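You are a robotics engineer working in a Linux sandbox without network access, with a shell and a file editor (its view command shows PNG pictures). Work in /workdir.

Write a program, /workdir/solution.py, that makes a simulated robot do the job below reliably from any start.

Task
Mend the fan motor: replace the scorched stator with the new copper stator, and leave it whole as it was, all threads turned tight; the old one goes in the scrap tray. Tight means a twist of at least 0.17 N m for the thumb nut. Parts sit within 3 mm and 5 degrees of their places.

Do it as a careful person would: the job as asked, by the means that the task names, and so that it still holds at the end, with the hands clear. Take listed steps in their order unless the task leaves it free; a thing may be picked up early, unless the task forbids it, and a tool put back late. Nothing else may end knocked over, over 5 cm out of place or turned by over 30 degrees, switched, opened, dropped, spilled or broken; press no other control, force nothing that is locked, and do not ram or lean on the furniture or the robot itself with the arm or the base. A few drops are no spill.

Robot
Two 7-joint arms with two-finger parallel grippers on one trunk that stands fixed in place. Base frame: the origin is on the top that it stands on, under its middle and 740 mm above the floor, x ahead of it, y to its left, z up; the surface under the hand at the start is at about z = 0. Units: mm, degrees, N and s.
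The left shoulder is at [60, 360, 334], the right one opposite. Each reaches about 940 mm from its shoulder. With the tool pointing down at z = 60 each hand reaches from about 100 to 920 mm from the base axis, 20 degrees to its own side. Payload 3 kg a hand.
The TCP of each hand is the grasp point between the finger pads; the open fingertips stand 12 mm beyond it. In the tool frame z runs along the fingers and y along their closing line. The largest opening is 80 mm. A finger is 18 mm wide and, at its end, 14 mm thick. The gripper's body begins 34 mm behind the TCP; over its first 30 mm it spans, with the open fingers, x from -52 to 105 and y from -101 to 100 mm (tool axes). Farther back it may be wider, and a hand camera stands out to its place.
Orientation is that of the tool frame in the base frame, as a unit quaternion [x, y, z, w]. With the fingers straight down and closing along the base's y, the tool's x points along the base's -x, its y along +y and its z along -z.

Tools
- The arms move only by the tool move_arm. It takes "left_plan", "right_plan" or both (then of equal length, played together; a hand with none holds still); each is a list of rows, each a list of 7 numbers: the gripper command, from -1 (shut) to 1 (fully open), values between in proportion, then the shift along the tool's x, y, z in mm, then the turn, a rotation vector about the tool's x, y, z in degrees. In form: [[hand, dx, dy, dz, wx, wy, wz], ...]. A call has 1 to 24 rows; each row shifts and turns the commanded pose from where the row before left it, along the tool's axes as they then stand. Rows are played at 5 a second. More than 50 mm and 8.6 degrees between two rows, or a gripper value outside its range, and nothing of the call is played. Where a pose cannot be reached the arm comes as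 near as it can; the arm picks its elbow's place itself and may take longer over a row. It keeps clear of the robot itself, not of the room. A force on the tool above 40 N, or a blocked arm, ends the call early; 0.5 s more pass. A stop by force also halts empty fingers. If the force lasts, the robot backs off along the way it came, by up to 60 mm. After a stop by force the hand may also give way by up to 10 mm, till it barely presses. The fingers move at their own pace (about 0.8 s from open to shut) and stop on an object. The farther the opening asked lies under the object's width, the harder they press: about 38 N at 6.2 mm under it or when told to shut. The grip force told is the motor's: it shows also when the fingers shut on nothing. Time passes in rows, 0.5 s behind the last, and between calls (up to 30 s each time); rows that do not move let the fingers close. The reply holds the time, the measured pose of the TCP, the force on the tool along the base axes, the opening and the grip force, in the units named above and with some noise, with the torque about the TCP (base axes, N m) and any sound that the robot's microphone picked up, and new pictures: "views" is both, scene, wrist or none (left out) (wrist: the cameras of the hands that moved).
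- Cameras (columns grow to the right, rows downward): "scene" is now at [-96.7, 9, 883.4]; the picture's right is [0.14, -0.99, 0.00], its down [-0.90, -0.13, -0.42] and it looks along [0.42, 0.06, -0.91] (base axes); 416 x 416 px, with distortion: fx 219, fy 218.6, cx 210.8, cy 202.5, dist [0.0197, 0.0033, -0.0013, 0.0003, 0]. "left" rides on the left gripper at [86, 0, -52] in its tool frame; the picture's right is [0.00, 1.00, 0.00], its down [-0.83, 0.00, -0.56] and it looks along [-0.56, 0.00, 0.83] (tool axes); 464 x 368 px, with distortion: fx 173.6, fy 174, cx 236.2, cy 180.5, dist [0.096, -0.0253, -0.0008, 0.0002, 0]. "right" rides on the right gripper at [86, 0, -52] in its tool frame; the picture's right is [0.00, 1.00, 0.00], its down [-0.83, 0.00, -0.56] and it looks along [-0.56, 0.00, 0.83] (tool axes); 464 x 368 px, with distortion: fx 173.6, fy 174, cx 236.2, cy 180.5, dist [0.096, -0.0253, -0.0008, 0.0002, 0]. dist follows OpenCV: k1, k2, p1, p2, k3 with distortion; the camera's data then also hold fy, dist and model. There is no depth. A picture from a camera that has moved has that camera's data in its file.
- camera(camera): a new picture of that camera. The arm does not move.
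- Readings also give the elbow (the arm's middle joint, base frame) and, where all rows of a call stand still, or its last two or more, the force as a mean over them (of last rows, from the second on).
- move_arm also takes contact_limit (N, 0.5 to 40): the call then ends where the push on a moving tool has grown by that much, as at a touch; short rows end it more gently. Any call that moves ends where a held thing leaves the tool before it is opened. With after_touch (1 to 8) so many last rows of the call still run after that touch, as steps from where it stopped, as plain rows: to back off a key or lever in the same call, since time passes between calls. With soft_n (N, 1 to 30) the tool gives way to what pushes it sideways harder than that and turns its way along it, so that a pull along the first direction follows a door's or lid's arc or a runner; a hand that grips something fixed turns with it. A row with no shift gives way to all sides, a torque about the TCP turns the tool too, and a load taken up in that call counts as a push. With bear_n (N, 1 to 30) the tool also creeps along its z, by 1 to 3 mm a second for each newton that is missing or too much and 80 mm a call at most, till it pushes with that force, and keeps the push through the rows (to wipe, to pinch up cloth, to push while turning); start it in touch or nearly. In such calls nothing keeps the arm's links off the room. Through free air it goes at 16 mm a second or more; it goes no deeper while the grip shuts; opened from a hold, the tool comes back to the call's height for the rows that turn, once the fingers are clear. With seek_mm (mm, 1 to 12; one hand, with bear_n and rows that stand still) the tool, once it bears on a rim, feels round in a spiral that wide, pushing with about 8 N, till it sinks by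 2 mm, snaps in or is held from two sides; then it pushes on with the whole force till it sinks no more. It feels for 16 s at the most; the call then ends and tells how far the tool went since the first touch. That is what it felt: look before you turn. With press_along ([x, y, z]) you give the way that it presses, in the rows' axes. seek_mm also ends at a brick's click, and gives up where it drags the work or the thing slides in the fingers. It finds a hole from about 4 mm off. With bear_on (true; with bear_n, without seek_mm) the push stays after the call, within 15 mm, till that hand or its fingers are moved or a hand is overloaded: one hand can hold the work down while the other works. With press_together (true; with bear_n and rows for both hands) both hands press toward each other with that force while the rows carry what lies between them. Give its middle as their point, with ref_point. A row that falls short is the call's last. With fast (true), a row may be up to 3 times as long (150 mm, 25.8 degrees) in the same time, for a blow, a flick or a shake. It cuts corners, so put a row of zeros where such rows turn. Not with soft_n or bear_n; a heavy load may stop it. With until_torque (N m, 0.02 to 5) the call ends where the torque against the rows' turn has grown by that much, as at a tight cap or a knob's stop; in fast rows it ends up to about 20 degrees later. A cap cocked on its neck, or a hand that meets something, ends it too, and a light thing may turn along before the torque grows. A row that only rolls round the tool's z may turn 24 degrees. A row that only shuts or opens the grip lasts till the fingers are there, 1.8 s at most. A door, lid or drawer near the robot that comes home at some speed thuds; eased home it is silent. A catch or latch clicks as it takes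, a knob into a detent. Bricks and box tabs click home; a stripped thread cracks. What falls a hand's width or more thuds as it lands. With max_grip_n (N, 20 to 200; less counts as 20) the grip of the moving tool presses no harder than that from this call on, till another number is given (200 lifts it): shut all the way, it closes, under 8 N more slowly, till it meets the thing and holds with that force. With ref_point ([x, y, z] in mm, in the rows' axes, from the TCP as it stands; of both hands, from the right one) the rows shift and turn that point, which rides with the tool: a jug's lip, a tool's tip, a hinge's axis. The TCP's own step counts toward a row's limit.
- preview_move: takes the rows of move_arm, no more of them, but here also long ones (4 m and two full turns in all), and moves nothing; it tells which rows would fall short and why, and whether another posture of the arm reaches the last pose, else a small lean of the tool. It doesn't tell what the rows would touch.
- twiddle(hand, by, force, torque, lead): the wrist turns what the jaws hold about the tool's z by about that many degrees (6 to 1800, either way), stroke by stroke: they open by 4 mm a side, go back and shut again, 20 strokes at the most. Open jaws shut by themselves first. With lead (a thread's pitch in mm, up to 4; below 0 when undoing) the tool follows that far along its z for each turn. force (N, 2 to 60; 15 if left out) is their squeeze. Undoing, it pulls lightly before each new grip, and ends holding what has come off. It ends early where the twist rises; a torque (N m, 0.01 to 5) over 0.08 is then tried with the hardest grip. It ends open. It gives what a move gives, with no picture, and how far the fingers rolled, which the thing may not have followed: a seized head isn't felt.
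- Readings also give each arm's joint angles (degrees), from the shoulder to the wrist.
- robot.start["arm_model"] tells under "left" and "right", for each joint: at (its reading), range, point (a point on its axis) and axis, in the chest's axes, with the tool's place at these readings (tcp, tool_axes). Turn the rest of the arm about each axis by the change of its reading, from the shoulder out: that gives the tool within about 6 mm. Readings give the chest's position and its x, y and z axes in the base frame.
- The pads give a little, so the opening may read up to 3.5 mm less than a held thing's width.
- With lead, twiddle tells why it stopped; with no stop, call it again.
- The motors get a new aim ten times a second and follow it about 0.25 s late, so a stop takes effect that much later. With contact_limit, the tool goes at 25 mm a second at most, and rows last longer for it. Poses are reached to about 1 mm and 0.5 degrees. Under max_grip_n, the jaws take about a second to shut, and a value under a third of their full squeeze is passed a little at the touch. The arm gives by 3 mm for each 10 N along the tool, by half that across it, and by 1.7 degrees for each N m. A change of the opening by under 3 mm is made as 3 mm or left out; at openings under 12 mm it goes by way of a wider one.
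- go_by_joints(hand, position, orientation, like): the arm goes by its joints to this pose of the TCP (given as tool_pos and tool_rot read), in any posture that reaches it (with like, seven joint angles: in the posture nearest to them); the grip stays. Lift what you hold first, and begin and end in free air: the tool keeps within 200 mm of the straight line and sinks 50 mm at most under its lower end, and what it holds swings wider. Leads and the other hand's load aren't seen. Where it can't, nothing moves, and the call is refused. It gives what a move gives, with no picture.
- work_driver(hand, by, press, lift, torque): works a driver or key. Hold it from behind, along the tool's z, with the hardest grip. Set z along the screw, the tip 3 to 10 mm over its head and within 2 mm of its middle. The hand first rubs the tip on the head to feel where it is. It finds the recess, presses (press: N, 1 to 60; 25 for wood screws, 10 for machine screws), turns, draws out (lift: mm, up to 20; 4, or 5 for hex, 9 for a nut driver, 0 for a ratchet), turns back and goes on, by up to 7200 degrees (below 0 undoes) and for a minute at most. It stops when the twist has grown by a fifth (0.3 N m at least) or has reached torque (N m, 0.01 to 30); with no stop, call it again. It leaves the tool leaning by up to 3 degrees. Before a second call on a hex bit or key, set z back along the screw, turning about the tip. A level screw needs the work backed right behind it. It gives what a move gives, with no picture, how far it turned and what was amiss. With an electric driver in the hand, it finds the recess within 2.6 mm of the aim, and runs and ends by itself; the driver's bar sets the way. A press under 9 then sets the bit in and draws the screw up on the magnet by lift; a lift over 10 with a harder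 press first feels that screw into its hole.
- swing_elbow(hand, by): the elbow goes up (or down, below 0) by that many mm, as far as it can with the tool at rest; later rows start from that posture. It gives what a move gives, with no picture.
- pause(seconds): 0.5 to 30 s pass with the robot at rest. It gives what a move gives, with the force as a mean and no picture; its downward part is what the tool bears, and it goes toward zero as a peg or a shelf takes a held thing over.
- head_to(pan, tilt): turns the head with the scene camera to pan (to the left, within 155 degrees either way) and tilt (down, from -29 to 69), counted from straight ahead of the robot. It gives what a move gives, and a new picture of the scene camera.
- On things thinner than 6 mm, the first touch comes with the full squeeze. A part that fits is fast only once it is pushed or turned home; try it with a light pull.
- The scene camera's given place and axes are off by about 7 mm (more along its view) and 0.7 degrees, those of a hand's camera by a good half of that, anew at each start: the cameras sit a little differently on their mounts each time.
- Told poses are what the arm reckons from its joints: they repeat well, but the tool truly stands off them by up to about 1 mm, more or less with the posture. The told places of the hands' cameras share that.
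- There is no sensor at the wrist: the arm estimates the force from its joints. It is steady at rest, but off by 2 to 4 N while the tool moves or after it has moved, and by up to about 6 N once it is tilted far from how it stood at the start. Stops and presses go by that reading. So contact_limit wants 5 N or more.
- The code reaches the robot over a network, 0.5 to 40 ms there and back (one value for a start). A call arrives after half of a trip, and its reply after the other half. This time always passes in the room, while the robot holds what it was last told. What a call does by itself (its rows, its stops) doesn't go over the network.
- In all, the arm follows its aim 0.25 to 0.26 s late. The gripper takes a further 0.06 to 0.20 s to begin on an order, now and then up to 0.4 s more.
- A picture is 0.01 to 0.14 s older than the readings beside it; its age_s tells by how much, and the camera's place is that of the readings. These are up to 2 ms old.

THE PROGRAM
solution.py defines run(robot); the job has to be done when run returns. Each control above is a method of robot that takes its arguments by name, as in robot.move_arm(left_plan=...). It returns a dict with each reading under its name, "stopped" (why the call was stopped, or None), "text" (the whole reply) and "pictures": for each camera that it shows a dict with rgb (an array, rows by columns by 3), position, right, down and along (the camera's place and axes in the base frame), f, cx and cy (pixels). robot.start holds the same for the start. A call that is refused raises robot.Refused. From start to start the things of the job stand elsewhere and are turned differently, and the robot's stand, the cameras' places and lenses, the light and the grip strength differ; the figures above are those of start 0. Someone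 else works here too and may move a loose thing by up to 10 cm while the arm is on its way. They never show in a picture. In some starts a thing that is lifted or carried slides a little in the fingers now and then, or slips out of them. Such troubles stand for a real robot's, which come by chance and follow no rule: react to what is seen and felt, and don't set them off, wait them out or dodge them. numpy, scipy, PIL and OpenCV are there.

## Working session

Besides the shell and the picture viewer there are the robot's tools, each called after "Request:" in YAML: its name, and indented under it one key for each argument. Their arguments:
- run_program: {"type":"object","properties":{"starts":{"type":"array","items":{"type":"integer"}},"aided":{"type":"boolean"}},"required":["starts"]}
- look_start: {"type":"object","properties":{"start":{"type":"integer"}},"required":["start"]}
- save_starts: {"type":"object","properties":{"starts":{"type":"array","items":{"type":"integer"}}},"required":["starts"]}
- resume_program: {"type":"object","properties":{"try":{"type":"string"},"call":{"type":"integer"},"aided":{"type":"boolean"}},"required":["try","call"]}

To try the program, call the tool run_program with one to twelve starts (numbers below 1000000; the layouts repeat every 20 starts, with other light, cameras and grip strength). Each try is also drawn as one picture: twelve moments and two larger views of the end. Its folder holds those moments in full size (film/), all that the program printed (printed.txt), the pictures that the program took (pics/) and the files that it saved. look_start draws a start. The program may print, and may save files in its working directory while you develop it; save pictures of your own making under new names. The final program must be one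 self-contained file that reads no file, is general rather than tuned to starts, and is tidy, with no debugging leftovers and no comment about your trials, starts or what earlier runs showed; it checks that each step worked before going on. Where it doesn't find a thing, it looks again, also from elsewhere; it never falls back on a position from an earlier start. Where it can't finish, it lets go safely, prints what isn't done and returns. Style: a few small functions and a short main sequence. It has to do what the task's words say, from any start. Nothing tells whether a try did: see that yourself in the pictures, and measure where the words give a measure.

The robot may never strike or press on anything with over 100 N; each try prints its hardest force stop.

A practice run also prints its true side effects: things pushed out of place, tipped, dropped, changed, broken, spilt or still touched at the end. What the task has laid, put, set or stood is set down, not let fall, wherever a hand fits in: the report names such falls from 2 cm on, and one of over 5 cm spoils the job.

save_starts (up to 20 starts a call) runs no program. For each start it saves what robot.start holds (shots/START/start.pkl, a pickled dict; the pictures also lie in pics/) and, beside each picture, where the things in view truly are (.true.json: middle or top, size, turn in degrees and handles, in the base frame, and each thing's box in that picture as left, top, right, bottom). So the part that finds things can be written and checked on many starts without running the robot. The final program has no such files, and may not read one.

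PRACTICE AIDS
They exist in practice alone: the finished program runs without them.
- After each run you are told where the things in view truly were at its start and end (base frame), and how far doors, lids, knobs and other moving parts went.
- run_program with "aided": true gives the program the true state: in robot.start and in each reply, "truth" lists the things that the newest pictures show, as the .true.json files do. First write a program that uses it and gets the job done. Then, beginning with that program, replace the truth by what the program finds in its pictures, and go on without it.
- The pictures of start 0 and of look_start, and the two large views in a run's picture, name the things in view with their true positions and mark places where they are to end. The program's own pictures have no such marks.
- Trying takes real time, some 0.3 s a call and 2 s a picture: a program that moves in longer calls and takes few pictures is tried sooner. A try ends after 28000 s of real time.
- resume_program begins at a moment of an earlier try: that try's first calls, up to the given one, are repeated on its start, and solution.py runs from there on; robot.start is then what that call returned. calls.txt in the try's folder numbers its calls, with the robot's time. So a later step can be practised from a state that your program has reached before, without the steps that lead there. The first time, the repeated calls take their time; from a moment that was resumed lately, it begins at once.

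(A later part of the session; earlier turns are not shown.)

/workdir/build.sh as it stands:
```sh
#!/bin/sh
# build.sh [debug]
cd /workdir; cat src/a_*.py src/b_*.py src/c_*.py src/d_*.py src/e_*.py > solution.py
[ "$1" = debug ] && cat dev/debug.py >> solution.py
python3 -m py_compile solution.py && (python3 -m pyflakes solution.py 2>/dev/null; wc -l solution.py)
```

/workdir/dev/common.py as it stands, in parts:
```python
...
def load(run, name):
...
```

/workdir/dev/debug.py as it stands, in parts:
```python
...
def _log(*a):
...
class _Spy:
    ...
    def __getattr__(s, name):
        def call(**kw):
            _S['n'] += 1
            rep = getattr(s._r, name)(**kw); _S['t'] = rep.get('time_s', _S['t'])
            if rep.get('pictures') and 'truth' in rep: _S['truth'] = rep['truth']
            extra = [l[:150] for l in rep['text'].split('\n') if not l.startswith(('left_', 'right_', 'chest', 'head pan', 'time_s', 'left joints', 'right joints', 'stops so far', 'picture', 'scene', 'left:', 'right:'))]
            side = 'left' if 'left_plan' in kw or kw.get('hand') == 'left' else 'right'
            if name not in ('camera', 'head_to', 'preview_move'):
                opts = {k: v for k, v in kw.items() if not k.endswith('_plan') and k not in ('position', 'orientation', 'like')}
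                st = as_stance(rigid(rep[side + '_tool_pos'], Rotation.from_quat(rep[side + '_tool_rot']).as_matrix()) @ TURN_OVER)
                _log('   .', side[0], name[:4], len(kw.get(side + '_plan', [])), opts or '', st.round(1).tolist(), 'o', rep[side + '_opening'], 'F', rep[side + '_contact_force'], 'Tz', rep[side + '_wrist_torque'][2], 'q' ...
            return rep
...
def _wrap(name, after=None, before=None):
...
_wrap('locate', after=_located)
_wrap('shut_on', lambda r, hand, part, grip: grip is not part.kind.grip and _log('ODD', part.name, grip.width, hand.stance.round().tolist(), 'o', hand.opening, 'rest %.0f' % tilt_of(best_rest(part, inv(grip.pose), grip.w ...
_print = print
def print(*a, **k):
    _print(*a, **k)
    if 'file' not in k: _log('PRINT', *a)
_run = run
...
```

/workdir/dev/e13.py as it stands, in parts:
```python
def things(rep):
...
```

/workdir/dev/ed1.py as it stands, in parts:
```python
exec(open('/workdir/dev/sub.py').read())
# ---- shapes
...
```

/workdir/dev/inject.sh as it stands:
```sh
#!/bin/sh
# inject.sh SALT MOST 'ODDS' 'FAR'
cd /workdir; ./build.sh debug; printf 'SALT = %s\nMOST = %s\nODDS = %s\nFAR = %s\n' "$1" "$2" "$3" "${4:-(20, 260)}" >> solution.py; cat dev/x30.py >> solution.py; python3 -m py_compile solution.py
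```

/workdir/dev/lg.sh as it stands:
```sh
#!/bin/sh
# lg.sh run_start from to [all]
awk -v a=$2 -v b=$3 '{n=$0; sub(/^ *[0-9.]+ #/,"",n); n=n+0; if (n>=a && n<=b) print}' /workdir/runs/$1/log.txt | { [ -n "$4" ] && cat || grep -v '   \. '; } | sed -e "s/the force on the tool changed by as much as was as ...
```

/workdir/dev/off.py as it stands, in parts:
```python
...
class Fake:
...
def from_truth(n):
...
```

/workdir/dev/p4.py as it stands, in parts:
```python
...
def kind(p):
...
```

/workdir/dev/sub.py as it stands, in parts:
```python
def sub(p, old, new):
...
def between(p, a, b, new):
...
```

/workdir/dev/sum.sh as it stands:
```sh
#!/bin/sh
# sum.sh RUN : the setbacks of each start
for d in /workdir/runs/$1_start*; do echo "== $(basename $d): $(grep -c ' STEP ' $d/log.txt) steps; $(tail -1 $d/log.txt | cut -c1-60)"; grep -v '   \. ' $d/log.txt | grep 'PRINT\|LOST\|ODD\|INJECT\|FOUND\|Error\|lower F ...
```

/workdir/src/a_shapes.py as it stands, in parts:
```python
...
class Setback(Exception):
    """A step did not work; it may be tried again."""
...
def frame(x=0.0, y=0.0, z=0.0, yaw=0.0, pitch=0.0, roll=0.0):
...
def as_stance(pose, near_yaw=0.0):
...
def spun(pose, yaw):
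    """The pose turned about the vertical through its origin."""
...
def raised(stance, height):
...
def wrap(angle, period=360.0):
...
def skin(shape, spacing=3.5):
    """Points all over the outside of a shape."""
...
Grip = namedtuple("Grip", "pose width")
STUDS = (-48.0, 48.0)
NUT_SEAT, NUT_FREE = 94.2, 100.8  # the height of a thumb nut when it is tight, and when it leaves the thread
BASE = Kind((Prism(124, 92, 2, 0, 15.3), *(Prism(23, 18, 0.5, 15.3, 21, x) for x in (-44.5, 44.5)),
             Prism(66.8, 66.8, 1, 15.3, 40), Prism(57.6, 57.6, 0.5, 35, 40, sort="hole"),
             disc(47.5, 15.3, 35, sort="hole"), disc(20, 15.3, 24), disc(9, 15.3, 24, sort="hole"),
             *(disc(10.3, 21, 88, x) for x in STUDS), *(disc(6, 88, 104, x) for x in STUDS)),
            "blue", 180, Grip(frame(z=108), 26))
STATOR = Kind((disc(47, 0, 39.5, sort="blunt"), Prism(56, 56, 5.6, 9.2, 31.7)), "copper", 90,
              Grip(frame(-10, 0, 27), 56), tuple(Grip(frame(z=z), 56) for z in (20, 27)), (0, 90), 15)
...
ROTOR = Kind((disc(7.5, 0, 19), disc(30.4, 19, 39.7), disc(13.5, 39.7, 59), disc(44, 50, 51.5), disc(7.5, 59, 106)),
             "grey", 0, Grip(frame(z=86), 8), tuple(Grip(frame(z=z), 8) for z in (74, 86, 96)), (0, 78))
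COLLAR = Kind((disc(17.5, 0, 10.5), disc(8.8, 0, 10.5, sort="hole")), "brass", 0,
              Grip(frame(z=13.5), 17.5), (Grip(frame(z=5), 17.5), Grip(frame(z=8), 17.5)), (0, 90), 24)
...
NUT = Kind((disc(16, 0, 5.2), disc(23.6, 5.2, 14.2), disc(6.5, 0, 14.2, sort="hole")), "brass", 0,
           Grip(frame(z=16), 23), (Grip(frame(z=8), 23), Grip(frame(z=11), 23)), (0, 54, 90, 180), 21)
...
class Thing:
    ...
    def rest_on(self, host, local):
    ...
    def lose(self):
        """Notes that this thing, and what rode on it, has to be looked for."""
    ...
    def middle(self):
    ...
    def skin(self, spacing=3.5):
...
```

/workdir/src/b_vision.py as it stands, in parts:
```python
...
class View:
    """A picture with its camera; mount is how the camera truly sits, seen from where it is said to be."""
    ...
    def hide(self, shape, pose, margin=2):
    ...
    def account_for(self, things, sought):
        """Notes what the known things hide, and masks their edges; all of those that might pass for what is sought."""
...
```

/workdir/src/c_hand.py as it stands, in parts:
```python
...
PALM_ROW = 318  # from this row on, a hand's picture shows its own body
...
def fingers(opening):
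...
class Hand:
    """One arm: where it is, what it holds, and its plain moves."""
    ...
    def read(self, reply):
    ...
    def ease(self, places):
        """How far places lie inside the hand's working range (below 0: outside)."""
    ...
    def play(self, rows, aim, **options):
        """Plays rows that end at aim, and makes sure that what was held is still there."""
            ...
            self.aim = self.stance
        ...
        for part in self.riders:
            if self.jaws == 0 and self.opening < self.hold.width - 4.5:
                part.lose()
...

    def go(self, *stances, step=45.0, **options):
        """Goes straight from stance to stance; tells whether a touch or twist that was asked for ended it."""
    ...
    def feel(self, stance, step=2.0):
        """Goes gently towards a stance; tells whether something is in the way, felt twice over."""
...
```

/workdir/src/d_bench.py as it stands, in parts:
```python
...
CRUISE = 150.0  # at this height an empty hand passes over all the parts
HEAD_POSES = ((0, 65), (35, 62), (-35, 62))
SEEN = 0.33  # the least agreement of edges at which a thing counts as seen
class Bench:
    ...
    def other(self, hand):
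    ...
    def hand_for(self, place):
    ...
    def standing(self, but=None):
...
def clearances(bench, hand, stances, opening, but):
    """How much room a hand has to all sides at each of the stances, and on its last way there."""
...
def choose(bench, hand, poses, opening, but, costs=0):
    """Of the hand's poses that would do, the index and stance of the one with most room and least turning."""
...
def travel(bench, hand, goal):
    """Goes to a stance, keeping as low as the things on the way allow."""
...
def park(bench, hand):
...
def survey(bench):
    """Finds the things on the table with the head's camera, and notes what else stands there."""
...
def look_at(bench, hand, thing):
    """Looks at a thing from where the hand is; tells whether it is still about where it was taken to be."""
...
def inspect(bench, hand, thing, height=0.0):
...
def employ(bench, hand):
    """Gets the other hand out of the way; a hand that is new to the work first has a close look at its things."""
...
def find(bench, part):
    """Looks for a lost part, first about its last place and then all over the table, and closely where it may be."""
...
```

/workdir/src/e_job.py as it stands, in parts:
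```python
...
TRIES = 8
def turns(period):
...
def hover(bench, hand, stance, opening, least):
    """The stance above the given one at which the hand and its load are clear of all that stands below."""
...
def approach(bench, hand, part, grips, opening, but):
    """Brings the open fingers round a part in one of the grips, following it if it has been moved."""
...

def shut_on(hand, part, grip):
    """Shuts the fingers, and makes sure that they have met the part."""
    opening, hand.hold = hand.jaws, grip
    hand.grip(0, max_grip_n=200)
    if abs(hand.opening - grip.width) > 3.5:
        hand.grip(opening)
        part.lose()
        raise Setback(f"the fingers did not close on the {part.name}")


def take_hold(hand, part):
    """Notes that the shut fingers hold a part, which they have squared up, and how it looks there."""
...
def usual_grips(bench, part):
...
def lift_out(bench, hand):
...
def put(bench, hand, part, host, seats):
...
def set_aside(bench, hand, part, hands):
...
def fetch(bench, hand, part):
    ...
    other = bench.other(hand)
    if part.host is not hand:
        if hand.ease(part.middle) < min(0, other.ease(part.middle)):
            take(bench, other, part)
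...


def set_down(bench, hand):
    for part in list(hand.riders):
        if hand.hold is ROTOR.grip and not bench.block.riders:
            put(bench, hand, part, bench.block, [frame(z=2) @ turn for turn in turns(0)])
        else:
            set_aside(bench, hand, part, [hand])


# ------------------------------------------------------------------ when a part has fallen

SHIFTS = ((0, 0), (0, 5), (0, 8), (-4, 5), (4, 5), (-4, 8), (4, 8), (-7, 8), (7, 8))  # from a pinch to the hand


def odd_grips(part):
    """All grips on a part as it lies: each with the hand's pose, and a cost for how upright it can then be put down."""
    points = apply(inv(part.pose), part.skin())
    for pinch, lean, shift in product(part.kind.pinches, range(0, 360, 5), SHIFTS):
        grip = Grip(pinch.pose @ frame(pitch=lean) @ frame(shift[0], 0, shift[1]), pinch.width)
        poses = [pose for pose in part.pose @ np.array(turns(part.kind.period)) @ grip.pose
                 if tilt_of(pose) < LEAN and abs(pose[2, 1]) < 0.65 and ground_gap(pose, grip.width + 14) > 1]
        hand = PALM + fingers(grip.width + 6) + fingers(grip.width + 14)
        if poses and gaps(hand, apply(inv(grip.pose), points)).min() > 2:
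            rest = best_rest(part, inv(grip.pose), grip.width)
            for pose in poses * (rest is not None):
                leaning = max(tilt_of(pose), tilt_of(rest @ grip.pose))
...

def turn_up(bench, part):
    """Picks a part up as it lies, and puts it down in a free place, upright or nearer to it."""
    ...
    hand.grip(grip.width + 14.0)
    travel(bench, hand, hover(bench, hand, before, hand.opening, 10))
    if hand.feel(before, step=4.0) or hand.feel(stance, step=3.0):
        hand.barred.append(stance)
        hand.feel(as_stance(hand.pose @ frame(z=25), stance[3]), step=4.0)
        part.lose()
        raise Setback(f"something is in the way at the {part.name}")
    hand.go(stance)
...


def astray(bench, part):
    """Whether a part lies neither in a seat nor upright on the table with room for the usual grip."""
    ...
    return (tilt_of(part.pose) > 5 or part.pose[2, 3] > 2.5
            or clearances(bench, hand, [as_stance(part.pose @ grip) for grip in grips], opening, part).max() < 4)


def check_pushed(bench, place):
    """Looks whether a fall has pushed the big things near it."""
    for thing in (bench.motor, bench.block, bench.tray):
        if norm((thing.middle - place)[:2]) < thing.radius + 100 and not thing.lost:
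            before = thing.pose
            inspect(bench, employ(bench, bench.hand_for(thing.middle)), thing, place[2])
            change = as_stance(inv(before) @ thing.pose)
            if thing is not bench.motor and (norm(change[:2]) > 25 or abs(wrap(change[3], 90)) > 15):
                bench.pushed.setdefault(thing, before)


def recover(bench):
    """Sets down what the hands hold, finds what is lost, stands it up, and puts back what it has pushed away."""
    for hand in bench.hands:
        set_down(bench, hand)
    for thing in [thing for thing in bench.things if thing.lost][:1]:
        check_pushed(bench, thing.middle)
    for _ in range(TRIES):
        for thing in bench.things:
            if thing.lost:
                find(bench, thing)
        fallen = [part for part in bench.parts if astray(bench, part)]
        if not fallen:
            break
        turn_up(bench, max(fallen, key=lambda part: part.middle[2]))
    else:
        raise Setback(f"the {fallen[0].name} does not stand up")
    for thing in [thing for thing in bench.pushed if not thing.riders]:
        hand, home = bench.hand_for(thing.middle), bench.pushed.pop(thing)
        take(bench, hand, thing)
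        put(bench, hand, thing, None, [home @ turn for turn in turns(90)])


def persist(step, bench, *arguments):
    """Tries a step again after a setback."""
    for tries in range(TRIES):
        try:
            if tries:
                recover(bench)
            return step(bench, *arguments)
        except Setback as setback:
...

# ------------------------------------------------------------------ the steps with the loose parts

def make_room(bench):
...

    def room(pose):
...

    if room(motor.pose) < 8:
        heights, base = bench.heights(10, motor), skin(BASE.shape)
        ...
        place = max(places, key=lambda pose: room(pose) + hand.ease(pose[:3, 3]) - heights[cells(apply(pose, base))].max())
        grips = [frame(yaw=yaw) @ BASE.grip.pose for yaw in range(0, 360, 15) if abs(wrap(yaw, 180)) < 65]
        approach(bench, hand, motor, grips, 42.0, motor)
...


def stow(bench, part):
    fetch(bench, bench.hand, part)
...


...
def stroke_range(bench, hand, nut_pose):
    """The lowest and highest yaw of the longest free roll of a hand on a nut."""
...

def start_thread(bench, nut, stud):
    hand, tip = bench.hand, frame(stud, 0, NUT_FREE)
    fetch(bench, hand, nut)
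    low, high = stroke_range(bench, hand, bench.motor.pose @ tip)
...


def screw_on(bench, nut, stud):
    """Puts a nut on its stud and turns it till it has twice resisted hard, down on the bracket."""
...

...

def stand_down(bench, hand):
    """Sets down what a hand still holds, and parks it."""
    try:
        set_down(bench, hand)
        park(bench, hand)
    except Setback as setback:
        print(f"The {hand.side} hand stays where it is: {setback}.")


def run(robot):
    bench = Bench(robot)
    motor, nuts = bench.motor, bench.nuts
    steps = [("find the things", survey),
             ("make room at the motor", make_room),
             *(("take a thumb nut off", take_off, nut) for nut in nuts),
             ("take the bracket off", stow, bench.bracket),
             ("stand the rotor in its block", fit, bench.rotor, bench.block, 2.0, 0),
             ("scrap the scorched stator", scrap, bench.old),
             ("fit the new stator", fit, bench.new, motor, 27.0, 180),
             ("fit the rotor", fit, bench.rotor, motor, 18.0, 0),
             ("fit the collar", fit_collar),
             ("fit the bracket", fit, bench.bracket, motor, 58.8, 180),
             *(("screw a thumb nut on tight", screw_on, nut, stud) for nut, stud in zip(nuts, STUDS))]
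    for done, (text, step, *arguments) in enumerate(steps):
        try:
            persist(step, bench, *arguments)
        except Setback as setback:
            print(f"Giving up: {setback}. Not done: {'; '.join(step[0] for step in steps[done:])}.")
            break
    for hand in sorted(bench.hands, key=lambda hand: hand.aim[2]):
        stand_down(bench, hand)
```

```bash
cd /workdir && cat > dev/ed2.py <<'E'
exec(open('/workdir/dev/sub.py').read())
sub('c', '''            if self.jaws == 0 and self.opening < self.hold.width - 4.5:''', '''            if self.jaws == 0 and self.opening < self.hold.width - 4.5:''')
sub('d', 'HEAD_POSES = ((0, 65), (35, 62), (-35, 62))', 'HEAD_POSES = ((0, 65), (35, 62), (-35, 62), (15, 52), (-15, 52))')
sub('e', '''def shut_on(hand, part, grip):
    """Shuts the fingers, and makes sure that they have met the part."""
    opening, hand.hold = hand.jaws, grip
    hand.grip(0, max_grip_n=200)
    if abs(hand.opening - grip.width) > 3.5:
        hand.grip(opening)
        part.lose()
        raise Setback(f"the fingers did not close on the {part.name}")
''', '''def shut_on(hand, part, grip, leeway=3.5):
    """Shuts the fingers, and makes sure that they have met the part."""
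    opening = hand.jaws
    hand.grip(0, max_grip_n=200)
    if abs(hand.opening - grip.width) > leeway:
        hand.grip(opening)
        part.lose()
        raise Setback(f"the fingers did not close on the {part.name}")
    hand.hold = grip if abs(hand.opening - grip.width) <= 3.5 else grip._replace(width=hand.opening)
''')
sub('e', '''    if part.host is not hand:
        if hand.ease''', '''    if astray(bench, part):
        part.lose()
        raise Setback(f"I cannot get at the {part.name}")
    if part.host is not hand:
        if hand.ease''')
between('e', 'def set_down', '# ------------------------------------------------------------------ when a part', '''def set_down(bench, hand):
    """Leaves a hand empty and open."""
    for part in list(hand.riders):
        if hand.hold is ROTOR.grip and not bench.block.riders:
            put(bench, hand, part, bench.block, [frame(z=2) @ turn for turn in turns(0)])
        else:
            set_aside(bench, hand, part, [hand])
    hand.grip(hand.jaws or min(hand.opening + 12.0, 80.0))


def shift(bench, hand, thing, place, yaws):
    """Takes hold of a big thing, from one of several sides, and draws it over the table to another place."""
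    grip, opening = thing.kind.grip, min(thing.kind.grip.width + 16.0, 80.0)
    approach(bench, employ(bench, hand), thing, [frame(yaw=yaw) @ grip.pose for yaw in yaws], opening, thing)
    shut_on(hand, thing, grip)
    goal = as_stance(place @ inv(thing.pose) @ hand.pose, hand.aim[3])
    hand.go(raised(hand.aim, 6), raised(goal, 6), goal, step=3.0)
    thing.local = place
    hand.grip(opening)
    hand.go(raised(hand.aim, 45), step=15.0)
    look_at(bench, hand, thing)


''')
between('e', 'def turn_up', 'def astray', '''def best_grip(bench, hand, part):
    """The cost, grip and stance that suit a part best as it lies, if there is room for any."""
    options, choices = list(odd_grips(part)), []
    for width in {grip.width for grip, _, _ in options}:
        grips, poses, costs = zip(*(option for option in options if option[0].width == width))
        with suppress(Setback):
            index, stance = choose(bench, hand, poses, width + 14, part, np.array(costs))
            choices.append((costs[index], grips[index], stance))
    return min(choices, key=lambda choice: choice[0], default=None)


def turn_up(bench, part):
    """Picks a part up as it lies and puts it in a free place, upright or nearer to it; tells whether it could."""
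    hand, small, pose = employ(bench, bench.hand_for(part.middle)), part.kind in (NUT, COLLAR), part.pose
    choice = best_grip(bench, hand, part)
    if small and not choice:  # to get it out of a corner, any pinch will do
        part.local = frame(*part.middle[:2], part.skin()[:, 2].min())
        choice = best_grip(bench, hand, part)
    if not choice:
        part.local = pose
        return False
    _, grip, stance = choice
    before = as_stance(frame(*stance) @ frame(z=25), stance[3])
    hand.grip(grip.width + 14.0)
    travel(bench, hand, hover(bench, hand, before, hand.opening, 10))
    part.lose()
    if hand.feel(before, step=4.0) or hand.feel(stance, step=3.0):
        hand.barred.append(stance)
        hand.feel(as_stance(hand.pose @ frame(z=25), stance[3]), step=4.0)
        raise Setback(f"something is in the way at the {part.name}")
    hand.go(stance)
    shut_on(hand, part, grip, 11 if small else 3.5)
    take_hold(hand, part)
    lift_out(bench, hand)
    set_aside(bench, hand, part, [hand])
    return True


''')
sub('e', "    travel(bench, hand, hover(bench, hand, before, hand.opening, 10))\n    part.lose()\n    if hand.feel(before, step=4.0) or hand.feel(stance, step=3.0):\n        hand.barred.append(stance)\n        hand.feel(as_stance(hand.pose @ frame(z=25), stance[3]), step=4.0)\n",
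 "    travel(bench, hand, hover(bench, hand, before, hand.opening, 10))\n    if hand.feel(before, step=4.0) or hand.feel(stance, step=3.0):\n        hand.barred.append(stance)\n        hand.feel(as_stance(hand.pose @ frame(z=25), stance[3]), step=4.0)\n        part.lose()\n")
sub('e', "for grip in grips], opening, part).max() < 4)", "for grip in grips], opening, part).max() < 6)")
between('e', 'def check_pushed', '# ------------------------------------------------------------------ the steps with', '''def check_pushed(bench, place):
    """Looks whether a fall has pushed the big things near it, and notes where those belong that went far."""
    for thing in (bench.motor, bench.block, bench.tray):
        if norm((thing.middle - place)[:2]) < thing.radius + 100 and not thing.lost:
            before = thing.pose
            inspect(bench, employ(bench, bench.hand_for(thing.middle)), thing, place[2])
            change = as_stance(inv(before) @ thing.pose)
            if thing is not bench.motor and (norm(change[:2]) > 30 or abs(wrap(change[3], 90)) > 18):
                bench.pushed.setdefault(thing, before)


def tidy(bench):
    """Finds what is lost, stands up the fallen parts that a hand gets at, and puts back what they pushed away."""
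    for _ in range(TRIES):
        for thing in bench.things:
            if thing.lost:
                find(bench, thing)
        fallen = sorted((part for part in bench.parts if astray(bench, part)), key=lambda part: -part.middle[2])
        if not any(turn_up(bench, part) for part in fallen):
            break
    for thing in [thing for thing in bench.pushed if not thing.riders]:
        home = bench.pushed.pop(thing)
        home = spun(home, 90 * round(as_stance(inv(home) @ thing.pose)[3] / 90))
        shift(bench, bench.hand_for(thing.middle), thing, home, range(0, 360, 90))


def recover(bench):
    """Frees the hands after a setback, and looks what a fall may have done."""
    for hand in sorted(bench.hands, key=lambda hand: hand.aim[2]):
        set_down(bench, hand)
        park(bench, hand)
    for thing in [thing for thing in bench.things if thing.lost][:1]:
        check_pushed(bench, thing.middle)


def persist(step, bench, *arguments):
    """Tries a step again after a setback, unless there have been too many or the same keeps coming."""
    setbacks = []
    while True:
        try:
            if setbacks:
                recover(bench)
            tidy(bench)
            return step(bench, *arguments)
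        except Setback as setback:
            setbacks.append(str(setback))
            if len(setbacks) == 2 * TRIES or setbacks.count(str(setback)) == TRIES / 2:
                raise
            print(f"Trying again: {setback}.")


''')
between('e', '''        grips = [frame(yaw=yaw) @ BASE.grip.pose''', 'def stow', '''        shift(bench, hand, motor, place, [yaw for yaw in range(0, 360, 15) if abs(wrap(yaw, 180)) < 65])


''')
sub('e', 'if room(motor.pose) < 8:', 'if room(motor.pose) < 30:')
sub('e', '''def start_thread(bench, nut, stud):
    hand, tip = bench.hand, frame(stud, 0, NUT_FREE)
''', '''def start_thread(bench, nut):
    taken = [other.local[0, 3] for other in bench.nuts if other.host is bench.motor]
    hand, tip = bench.hand, frame(next(x for x in STUDS if x not in taken), 0, NUT_FREE)
''')
sub('e', 'def screw_on(bench, nut, stud):', 'def screw_on(bench, nut):')
sub('e', '        start_thread(bench, nut, stud)', '        start_thread(bench, nut)')
between('e', 'def stand_down', None, '''def stand_down(bench, hand):
    """Sets down what a hand still holds, in a free place or else where it is, and parks the hand."""
    with suppress(Setback):
        set_down(bench, hand)
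    with suppress(Setback):
        for part in list(hand.riders):
            hand.feel(raised(hand.aim, -part.skin()[:, 2].min()))
            part.lose()
            set_down(bench, hand)
        park(bench, hand)


def run(robot):
    bench = Bench(robot)
    motor, nuts = bench.motor, bench.nuts
    steps = [("make room at the motor", make_room),
             *(("take a thumb nut off", take_off, nut) for nut in nuts),
             ("take the bracket off", stow, bench.bracket),
             ("stand the rotor in its block", fit, bench.rotor, bench.block, 2.0, 0),
             ("scrap the scorched stator", scrap, bench.old),
             ("fit the new stator", fit, bench.new, motor, 27.0, 180),
             ("fit the rotor", fit, bench.rotor, motor, 18.0, 0),
             ("fit the collar", fit_collar),
             ("fit the bracket", fit, bench.bracket, motor, 58.8, 180),
             *(("screw a thumb nut on tight", screw_on, nut) for nut in nuts)]
    try:
        survey(bench)
        while steps:
            persist(steps[0][1], bench, *steps[0][2:])
            del steps[0]
    except Setback as setback:
        print(f"Giving up: {setback}. Not done: {'; '.join(step[0] for step in steps)}.")
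    for hand in sorted(bench.hands, key=lambda hand: hand.aim[2]):
        stand_down(bench, hand)
''')
# debug
sub('g', "_wrap('shut_on', lambda r, hand, part, grip: grip", "_wrap('shut_on', lambda r, hand, part, grip, *a: grip")
sub('g', "            if name not in ('camera', 'head_to', 'preview_move'):", """            if name == 'preview_move' and 'fall short' in rep['text']:
                _log('   . preview', rep['text'][rep['text'].index('fall short') + 12:][:230])
            if name not in ('camera', 'head_to', 'preview_move'):""")
sub('g', "_print = print\n", """import pickle as _pk
_vi = View.__init__
def _view_init(s, picture, *a): _vi(s, picture, *a); s.picture = picture
View.__init__ = _view_init
_bi = Bench.__init__
def _bench_init(s, robot): _bi(s, robot); _S['bench'] = s
Bench.__init__ = _bench_init
def _state():
    b = _S['bench']; every = b.things + b.hands
    return dict(things=[(t.name, every.index(t.host) if t.host else None, t.local, t.lost) for t in b.things], clutter=b.clutter, pan=b.pan, truth=_S['truth'],
                hands=[(h.side, h.aim, h.pose, h.opening, h.jaws, h.mount, h.barred, h.hold and tuple(h.hold)) for h in b.hands])
def _dump(name, **more): _pk.dump(dict(_state(), **more), open('%s_%04d.pkl' % (name, _S['n']), 'wb'))
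_hv = Hand.view
def _hand_view(s):
    v = _hv(s); v.hand = (s.pose, s.opening); return v
Hand.view = _hand_view
_wrap('locate', before=lambda views, part, heights, near, spread, seats: _dump('loc%d' % spread, part=_S['bench'].things.index(part), near=near, spread=spread, views=[({k: v.picture[k] for k in v.picture}, v.mount, v.hand) for v in views]))
_wrap('best_grip', lambda r, bench, hand, part: r or (_log('NOGRIP', part.name), _dump('nogrip', part=bench.things.index(part))))
_print = print
""")
sub('g', "    if 'file' not in k: _log('PRINT', *a)", "    if 'file' not in k: _log('PRINT', *a); _dump('setback')")
E
python3 dev/ed2.py && ./build.sh debug && cat >> dev/off.py <<'E'
def restore(path):
    d = pickle.load(open(path if path.startswith('/') else '/workdir/runs/' + path, 'rb')); b = Bench(Fake(0))
    b.hands.sort(key=lambda h: h.side != d['hands'][0][0]); every = b.things + b.hands
    for t, (name, host, local, lost) in zip(b.things, d['things']): t.rest_on(None if host is None else every[host], local); t.lost = lost
    b.clutter, b.pan = d['clutter'], d['pan']
    for h, (side, aim, pose, opening, jaws, mount, barred, hold) in zip(b.hands, d['hands']):
        h.aim = h.stance = aim; h.pose, h.opening, h.jaws, h.mount, h.barred, h.hold = pose, opening, jaws, mount, barred, hold and Grip(*hold)
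    return b, d
def views_of(b, d):
    out = []
    for pic, mount, (pose, opening) in d['views']:
        v = View(pic, mount); v.free[PALM_ROW:] = 0; v.hide(fingers(opening), pose, 1); v.account_for(b.standing(), b.things[d['part']]); out.append(v)
    return out
E
sed -i 's/PRINT\\|LOST\\|ODD/PRINT\\|NOGRIP\\|ODD/' dev/sum.sh; cat > dev/t42.py <<'E'
exec(open('/workdir/dev/off.py').read())
for n in range(20):
    b = from_truth(n); b.pan = -45 if b.motor.pose[1,3] > 0 else 45
    b.hands.sort(key=lambda hand: -min(hand.ease(t.pose[:3, 3]) for t in (b.motor, b.block)))
    hand = b.hand
    st = [as_stance(b.motor.pose @ turn @ b.old.local @ STATOR.grip.pose) for turn in turns(180)]
    h2 = b.hand_for(b.new.middle); g, o = usual_grips(b, b.new)
    rs = []
    for nut in b.nuts:
        try: rs.append(np.ptp(stroke_range(b, hand, nut.pose)))
        except Setback: rs.append(0)
    print(n, hand.side, clearances(b, hand, st, 80., b.motor), h2.side, clearances(b, h2, [as_stance(b.new.pose @ x) for x in g], o, b.new), rs)
E
python3 dev/t42.py
```

```text
1648 solution.py
0 right [36. 36.] right [11.  36.  14.4 31.5] [np.float64(235.0), np.float64(235.0)]
1 right [36. 36.] right [36.  0.  0.  0.] [np.float64(235.0), np.float64(235.0)]
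2 right [36. 36.] left [36. 36. 36. 36.] [np.float64(235.0), np.float64(235.0)]
3 right [36. 36.] right [36.  36.  31.5 19.9] [np.float64(235.0), np.float64(235.0)]
4 right [36. 36.] right [36.  31.5  5.1 26. ] [np.float64(235.0), np.float64(235.0)]
5 right [36. 36.] right [18.8 36.  25.  31.3] [np.float64(235.0), np.float64(235.0)]
6 right [36. 36.] right [36.  30.7 19.9 36. ] [np.float64(235.0), np.float64(235.0)]
7 right [36. 36.] right [36. 36. 36. 36.] [np.float64(235.0), np.float64(235.0)]
8 right [36. 36.] right [25.2 36.  11.  36. ] [np.float64(235.0), np.float64(235.0)]
9 right [36. 36.] right [36.  36.  36.  35.2] [np.float64(235.0), np.float64(235.0)]
10 right [36. 36.] right [25.2 36.  36.  36. ] [np.float64(234.99999999999997), np.float64(235.0)]
11 right [36. 36.] right [36.  36.  31.9 36. ] [np.float64(235.0), np.float64(235.0)]
12 right [36. 36.] right [ 0.  0.  0. 36.] [np.float64(235.0), np.float64(235.0)]
13 right [36. 36.] left [36.   0.  36.  24.9] [np.float64(235.0), np.float64(235.0)]
14 right [36. 36.] left [36. 36. 36. 36.] [np.float64(235.0), np.float64(235.0)]
15 right [36. 36.] right [36. 36. 36. 36.] [np.float64(235.0), np.float64(235.0)]
16 right [36. 36.] right [36.  0.  0. 36.] [np.float64(235.0), np.float64(235.0)]
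17 right [36. 36.] left [30.4 36.  36.  36. ] [np.float64(235.0), np.float64(235.0)]
18 right [36. 36.] right [36. 36. 36. 36.] [np.float64(235.0), np.float64(235.0)]
19 right [0. 0.] right [36.   0.   0.  20.9] [np.float64(100.0), np.float64(235.00000000000003)]
```

```bash
cd /workdir && dev/inject.sh 1 3 "{'thumb nut':0.3,'bracket':0.5,'rotor':0.6,'scorched stator':0.4,'new stator':0.4}"
```

```text
1648 solution.py
```

Request:
run_program:
  starts: [0,2,4,6,11,12,16,19]
  aided: true

```text
start 0: the program ran to its end; ended at 1537 s after 779 calls; force stops 0; side effects: none; picture: runs/032_start0/film.png
truly, at the start (base frame, mm): motor base middle [255.0, 141.0, 52.0], turned -132.0 degrees; copper stator middle [314.0, -30.0, 20.0], turned 19.0 degrees; bearing bracket middle [255.0, 141.0, 82.0], turned -132.0 degrees; thumb nut middle [287.0, 176.0, 101.0], turned -132.0 degrees; thumb nut middle [223.0, 105.0, 101.0], turned -132.0 degrees; scorched stator middle [255.0, 141.0, 47.0], turned -132.0 degrees; scrap top [290.0, -170.0, 4.0], turned -90.0 degrees; fan motor leaflet middle [558.0, 180.0, 133.0], turned -100.0 degrees; rotor block middle [360.0, 270.0, 10.0], turned -90.0 degrees; scrap tray middle [290.0, -170.0, 11.0], turned -90.0 degrees
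truly, at the end (base frame, mm): motor base middle [254.0, 141.0, 52.0], turned -132.0 degrees; copper stator middle [253.0, 141.0, 47.0], turned 48.0 degrees; rotor middle [254.0, 141.0, 71.0], turned -87.0 degrees; bearing bracket middle [254.0, 142.0, 82.0], turned -132.0 degrees; thumb nut middle [286.0, 177.0, 101.0], turned 169.0 degrees; thumb nut middle [222.0, 105.0, 101.0], turned -30.0 degrees; scorched stator middle [289.0, -170.0, 24.0], turned -135.0 degrees; scrap top [290.0, -170.0, 4.0], turned -90.0 degrees
Trying again: the thumb nut slipped out of the fingers.
Trying again: the right hand fell short of [186. -25.  13.  30. -15.   0.].
Trying again: the right hand has no room at [222. 105.].
Trying again: the thumb nut slipped out of the fingers.
Trying again: the bracket slipped out of the fingers.
Trying again: the right hand has no room at [287. 177.].
Trying again: the right hand has no room at [222. 106.].

start 2: the program ran to its end; ended at 3537 s after 1265 calls; force stops 0; side effects: none; picture: runs/032_start2/film.png
truly, at the start (base frame, mm): motor base middle [329.0, 26.0, 52.0], turned -60.0 degrees; copper stator middle [203.0, -127.0, 20.0], turned 124.0 degrees; bearing bracket middle [329.0, 26.0, 82.0], turned -60.0 degrees; thumb nut middle [305.0, 67.0, 101.0], turned -60.0 degrees; thumb nut middle [353.0, -16.0, 101.0], turned -60.0 degrees; scorched stator middle [329.0, 26.0, 47.0], turned -60.0 degrees; scrap top [240.0, -270.0, 4.0], turned -90.0 degrees; fan motor leaflet middle [526.0, -65.0, 133.0], turned -87.0 degrees; rotor block middle [310.0, 170.0, 10.0], turned -90.0 degrees; primary coil middle [290.0, -505.0, 14.0], turned -90.0 degrees; iron yoke middle [380.0, -640.0, 12.0], turned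 -90.0 degrees
truly, at the end (base frame, mm): motor base middle [328.0, 25.0, 52.0], turned -60.0 degrees; copper stator middle [203.0, -127.0, 20.0], turned 124.0 degrees; rotor middle [326.0, 27.0, 78.0], turned -60.0 degrees; thrust collar middle [325.0, 28.0, 89.0], turned -59.0 degrees; bearing bracket middle [437.0, 251.0, 25.0], turned -30.0 degrees; thumb nut middle [167.0, 78.0, 11.0], turned 129.0 degrees; thumb nut middle [181.0, 16.0, 7.0], turned -92.0 degrees; scorched stator middle [329.0, 25.0, 47.0], turned -60.0 degrees; scrap top [240.0, -270.0, 4.0], turned -90.0 degrees
Trying again: the thumb nut slipped out of the fingers.
Trying again: the right hand has no room at [351. -16.].
Trying again: the rotor slipped out of the fingers.
Trying again: I do not find the rotor.
Trying again: I do not find the rotor.
Trying again: I do not find the rotor.
Giving up: I do not find the rotor. Not done: stand the rotor in its block; scrap the scorched stator; fit the new stator; fit the rotor; fit the collar; fit the bracket; screw a thumb nut on tight; screw a thumb nut on tight.

start 4: the program ran to its end; ended at 4174 s after 1555 calls; force stops 0; side effects: none; picture: runs/032_start4/film.png
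truly, at the start (base frame, mm): motor base middle [350.0, 82.0, 52.0], turned -113.0 degrees; copper stator middle [195.0, 81.0, 20.0], turned -16.0 degrees; bearing bracket middle [350.0, 82.0, 82.0], turned -113.0 degrees; thumb nut middle [369.0, 126.0, 101.0], turned -113.0 degrees; thumb nut middle [331.0, 38.0, 101.0], turned -113.0 degrees; scorched stator middle [350.0, 82.0, 47.0], turned -113.0 degrees; scrap top [187.0, -114.0, 4.0], turned 146.0 degrees; fan motor leaflet middle [556.0, 171.0, 133.0], turned -87.0 degrees; rotor block middle [360.0, 270.0, 10.0], turned -90.0 degrees; primary coil middle [340.0, -405.0, 14.0], turned -90.0 degrees; scrap tray middle [187.0, -114.0, 11.0], turned 146.0 degrees; primary coil middle [250.0, -405.0, 14.0], turned -90.0 degrees; fibre spacer middle [342.0, -498.0, 20.0], turned -90.0 degrees
truly, at the end (base frame, mm): motor base middle [350.0, 81.0, 52.0], turned -113.0 degrees; copper stator middle [350.0, 81.0, 47.0], turned -113.0 degrees; rotor middle [350.0, 81.0, 71.0], turned 171.0 degrees; bearing bracket middle [350.0, 81.0, 83.0], turned -113.0 degrees; thumb nut middle [461.0, 58.0, 13.0], turned 143.0 degrees; thumb nut middle [321.0, -96.0, 7.0], turned -111.0 degrees; scorched stator middle [187.0, -113.0, 24.0], turned -109.0 degrees; scrap top [187.0, -114.0, 4.0], turned 146.0 degrees
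Trying again: the thumb nut slipped out of the fingers.
Trying again: the right hand has no room at [332.  37.].
Trying again: the rotor slipped out of the fingers.
Trying again: the bracket slipped out of the fingers.
Trying again: the thumb nut slipped out of the fingers.
Trying again: the right hand has no room at [369. 124.].
Trying again: the fingers did not close on the thumb nut.
Trying again: I do not find the thumb nut.
Trying again: I do not find the thumb nut.
Trying again: I do not find the thumb nut.
Giving up: I do not find the thumb nut. Not done: screw a thumb nut on tight; screw a thumb nut on tight.

start 6: the program ran to its end; ended at 1336 s after 700 calls; force stops 0; side effects: none; picture: runs/032_start6/film.png
truly, at the start (base frame, mm): motor base middle [321.0, 120.0, 52.0], turned -59.0 degrees; copper stator middle [328.0, -43.0, 20.0], turned 142.0 degrees; bearing bracket middle [321.0, 120.0, 82.0], turned -59.0 degrees; scorched stator middle [321.0, 120.0, 47.0], turned -59.0 degrees; scrap top [290.0, -170.0, 4.0], turned -90.0 degrees; fan motor leaflet middle [579.0, 121.0, 133.0], turned -90.0 degrees; rotor block middle [360.0, 270.0, 10.0], turned -90.0 degrees
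truly, at the end (base frame, mm): motor base middle [322.0, 120.0, 52.0], turned -59.0 degrees; copper stator middle [322.0, 120.0, 47.0], turned -150.0 degrees; rotor middle [322.0, 120.0, 71.0], turned -45.0 degrees; bearing bracket middle [323.0, 120.0, 82.0], turned -60.0 degrees; thumb nut middle [298.0, 162.0, 101.0], turned -104.0 degrees; thumb nut middle [346.0, 79.0, 101.0], turned 20.0 degrees; scorched stator middle [291.0, -170.0, 24.0], turned -60.0 degrees; scrap top [290.0, -170.0, 4.0], turned -90.0 degrees
Trying again: the right hand has no room at [346.  78.].
Trying again: the thumb nut slipped out of the fingers.
Trying again: the rotor slipped out of the fingers.
Trying again: the new stator is not where it was.
Trying again: the right hand has no room at [299. 160.].
Trying again: the right hand has no room at [348.  79.].

start 11: the program ran to its end; ended at 1161 s after 580 calls; force stops 1, the hardest at 40 N; side effects: none; picture: runs/032_start11/film.png
truly, at the start (base frame, mm): motor base middle [310.0, 105.0, 52.0], turned -103.0 degrees; copper stator middle [184.0, -38.0, 20.0], turned 23.0 degrees; bearing bracket middle [310.0, 105.0, 82.0], turned -103.0 degrees; thumb nut middle [321.0, 152.0, 101.0], turned -103.0 degrees; thumb nut middle [300.0, 58.0, 101.0], turned -103.0 degrees; scorched stator middle [310.0, 105.0, 47.0], turned -103.0 degrees; scrap top [153.0, 123.0, 4.0], turned 8.0 degrees; fan motor leaflet middle [529.0, 166.0, 133.0], turned -93.0 degrees; rotor block middle [310.0, 320.0, 10.0], turned -90.0 degrees
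truly, at the end (base frame, mm): motor base middle [310.0, 101.0, 52.0], turned -103.0 degrees; copper stator middle [310.0, 101.0, 47.0], turned -13.0 degrees; rotor middle [310.0, 101.0, 71.0], turned -103.0 degrees; bearing bracket middle [310.0, 100.0, 83.0], turned -102.0 degrees; thumb nut middle [321.0, 148.0, 107.0], turned 58.0 degrees; thumb nut middle [372.0, -131.0, 7.0], turned 84.0 degrees; scorched stator middle [120.0, 119.0, 24.0], turned -97.0 degrees; scrap top [119.0, 120.0, 4.0], turned -7.0 degrees
Trying again: the scorched stator slipped out of the fingers.
Trying again: the right hand fell short of [148. 179.  20.   8.   0.   0.].
Trying again: the right hand fell short of [126. 176. 150.  -7.   0.   0.].
Trying again: the new stator is not where it was.
Trying again: the right hand has no room at [321. 148.].
Trying again: the right hand has no room at [322. 149.].
Trying again: the right hand has no room at [322. 149.].
Trying again: the right hand has no room at [322. 149.].
Giving up: the right hand has no room at [322. 149.]. Not done: screw a thumb nut on tight; screw a thumb nut on tight.

start 12: the program ran to its end; ended at 2678 s after 1247 calls; force stops 0; side effects: none; picture: runs/032_start12/film.png
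truly, at the start (base frame, mm): motor base middle [357.0, 27.0, 52.0], turned -81.0 degrees; copper stator middle [137.0, 230.0, 20.0], turned -144.0 degrees; rotor middle [357.0, 27.0, 71.0], turned -81.0 degrees; bearing bracket middle [357.0, 27.0, 82.0], turned -81.0 degrees; thumb nut middle [350.0, 75.0, 101.0], turned -81.0 degrees; thumb nut middle [364.0, -20.0, 101.0], turned -81.0 degrees; scorched stator middle [357.0, 27.0, 47.0], turned -81.0 degrees; scrap top [290.0, -170.0, 4.0], turned -90.0 degrees; fan motor leaflet middle [614.0, 145.0, 133.0], turned -92.0 degrees; rotor block middle [360.0, 270.0, 10.0], turned -90.0 degrees; primary coil middle [340.0, -405.0, 14.0], turned -90.0 degrees; scrap tray middle [290.0, -170.0, 11.0], turned -90.0 degrees; fibre spacer middle [342.0, -498.0, 20.0], turned -90.0 degrees; iron yoke middle [430.0, -540.0, 12.0], turned -90.0 degrees; primary coil middle [250.0, -405.0, 14.0], turned -90.0 degrees
truly, at the end (base frame, mm): motor base middle [357.0, 27.0, 52.0], turned -82.0 degrees; copper stator middle [137.0, 230.0, 20.0], turned -144.0 degrees; rotor middle [357.0, 27.0, 71.0], turned -82.0 degrees; bearing bracket middle [492.0, -196.0, 20.0], turned 60.0 degrees; thumb nut middle [208.0, 20.0, 7.0], turned 112.0 degrees; thumb nut middle [208.0, 83.0, 7.0], turned -6.0 degrees; scorched stator middle [357.0, 27.0, 47.0], turned -82.0 degrees; scrap top [290.0, -170.0, 4.0], turned -90.0 degrees
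Trying again: the bracket slipped out of the fingers.
Trying again: I cannot get at the bracket.
Trying again: I cannot get at the bracket.
Trying again: I cannot get at the bracket.
Giving up: I cannot get at the bracket. Not done: take the bracket off; stand the rotor in its block; scrap the scorched stator; fit the new stator; fit the rotor; fit the collar; fit the bracket; screw a thumb nut on tight; screw a thumb nut on tight.

start 16: the program ran to its end; ended at 1604 s after 847 calls; force stops 0; side effects: none; picture: runs/032_start16/film.png
truly, at the start (base frame, mm): motor base middle [372.0, 55.0, 52.0], turned -39.0 degrees; copper stator middle [136.0, 179.0, 20.0], turned 169.0 degrees; rotor middle [372.0, 55.0, 71.0], turned -39.0 degrees; bearing bracket middle [372.0, 55.0, 82.0], turned -39.0 degrees; thumb nut middle [335.0, 86.0, 101.0], turned -39.0 degrees; thumb nut middle [409.0, 25.0, 101.0], turned -39.0 degrees; scorched stator middle [372.0, 55.0, 47.0], turned -39.0 degrees; scrap top [186.0, 35.0, 4.0], turned 144.0 degrees; fan motor leaflet middle [602.0, 175.0, 133.0], turned -85.0 degrees; rotor block middle [360.0, 270.0, 10.0], turned -90.0 degrees; primary coil middle [340.0, -405.0, 14.0], turned -90.0 degrees; primary coil middle [250.0, -405.0, 14.0], turned -90.0 degrees
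truly, at the end (base frame, mm): motor base middle [369.0, 52.0, 52.0], turned -41.0 degrees; copper stator middle [369.0, 52.0, 47.0], turned 139.0 degrees; rotor middle [369.0, 52.0, 71.0], turned -53.0 degrees; bearing bracket middle [369.0, 52.0, 82.0], turned 139.0 degrees; thumb nut middle [333.0, 84.0, 101.0], turned 161.0 degrees; thumb nut middle [406.0, 21.0, 101.0], turned 129.0 degrees; scorched stator middle [185.0, 35.0, 24.0], turned -35.0 degrees; scrap top [186.0, 35.0, 4.0], turned 144.0 degrees
Trying again: the right hand has no room at [334.  84.].
Trying again: the bracket slipped out of the fingers.
Trying again: the new stator slipped out of the fingers.
Trying again: the rotor slipped out of the fingers.
Trying again: the rotor is not where it was.
Trying again: the right hand has no room at [333.  84.].
Trying again: the right hand has no room at [405.  21.].

start 19: the program ran to its end; ended at 2839 s after 1071 calls; force stops 0; side effects: none; picture: runs/032_start19/film.png
truly, at the start (base frame, mm): motor base middle [47.0, 167.0, 52.0], turned -19.0 degrees; copper stator middle [144.0, 1.0, 20.0], turned -136.0 degrees; bearing bracket middle [47.0, 167.0, 82.0], turned -19.0 degrees; thumb nut middle [2.0, 183.0, 101.0], turned -19.0 degrees; thumb nut middle [92.0, 152.0, 101.0], turned -19.0 degrees; scorched stator middle [47.0, 167.0, 47.0], turned -19.0 degrees; scrap top [240.0, -120.0, 4.0], turned -90.0 degrees; fan motor leaflet middle [502.0, 158.0, 133.0], turned -88.0 degrees; rotor block middle [310.0, 320.0, 10.0], turned -90.0 degrees
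truly, at the end (base frame, mm): motor base middle [46.0, 126.0, 52.0], turned -6.0 degrees; copper stator middle [144.0, 1.0, 20.0], turned -136.0 degrees; rotor middle [46.0, 126.0, 71.0], turned -6.0 degrees; bearing bracket middle [46.0, 126.0, 83.0], turned -6.0 degrees; thumb nut middle [20.0, 136.0, 102.0], turned -157.0 degrees; thumb nut middle [93.0, 122.0, 101.0], turned -6.0 degrees; scorched stator middle [46.0, 126.0, 47.0], turned -6.0 degrees; scrap top [240.0, -120.0, 4.0], turned -90.0 degrees
Trying again: the thumb nut slipped out of the fingers.
Trying again: I do not find the thumb nut.
Trying again: I do not find the thumb nut.
Trying again: I do not find the thumb nut.
Giving up: I do not find the thumb nut. Not done: take a thumb nut off; take a thumb nut off; take the bracket off; stand the rotor in its block; scrap the scorched stator; fit the new stator; fit the rotor; fit the collar; fit the bracket; screw a thumb nut on tight; screw a thumb nut on tight.
```

```bash
cd /workdir; grep -h "preview" runs/032_*/log.txt | sed -e 's/^.*preview //' -e 's/short by [0-9.]* mm and [0-9.]* degrees//' -e 's/\[[-0-9., ]*\]//' | sort | uniq -c | sort -rn | head -12 | cut -c1-260; W=330 dev/lg.sh 032_start11 560 580 all | grep -B2 preview | head -8; W=330 dev/lg.sh 032_start6 100 200 all | grep -B1 preview | head -4
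```

```text
     54 row 1, 2, 3 (row 1: joint 2, 7 at its end (1 is at the shoulder); ; another posture of the arm reaches the last pose)
     25 row 1, 2, 3 (row 1: joint 7 at its end (1 is at the shoulder); ; another posture of the arm reaches the last pose)
     12 row 1, 2, 3 (row 1: the arm would meet the robot's body; ; another posture of the arm reaches the last pose)
      1 row 3 (row 3: joint 5 at its end (1 is at the shoulder); ; no clear posture reaches the last pose from here; it does with the tool turned by  degrees about the base axes)
      1 row 2, 3 (row 2: the arm is stretched; ; no clear posture reaches the last pose from here; it does with the tool turned by  degrees about the base axes)
1096.0 #563 r move 1 pic [278.2 48.0 175.3 -13.6 0.1 -0.0] o 34.4 F [1.0 -0.7 -0.3] Tz -0.05 q [68 0 -6 144 0 35 75] 
1096.0 #563 pick_out motor True [0.61] [ 311.2 102.3 -0.4 -102.6 0. 0. ] err [ 1.2 1.3 -0.4] yaw 0.4 tilt 0
1096.0 #564 preview row 1 2 3 (row 1: the arm would meet the robot's body; short by 37.0 mm and 40.0 degrees; another posture of the arm reaches the last pose)
--
1140.6 #576 r move 1 pic [277.7 49.4 174.8 -13.6 0.1 0.2] o 34.4 F [0.2 1.1 0.5] Tz -0.05 q [65 0 -3 144 0 34 75] 
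1140.6 #576 pick_out motor True [0.6] [ 311.2 102. -0.4 -102.6 0. 0. ] err [ 1.2 1. -0.4] yaw 0.4 tilt 0
1140.6 #577 preview row 1 2 3 (row 1: the arm would meet the robot's body; short by 36.0 mm and 40.0 degrees; another posture of the arm reaches the last pose)
 189.6 #107 range [-16. 219.]
 189.6 #108 preview row 1 2 3 (row 1: joint 7 at its end (1 is at the shoulder); short by 28.0 mm and 28.0 degrees; another posture of the arm reaches the last pose)
```

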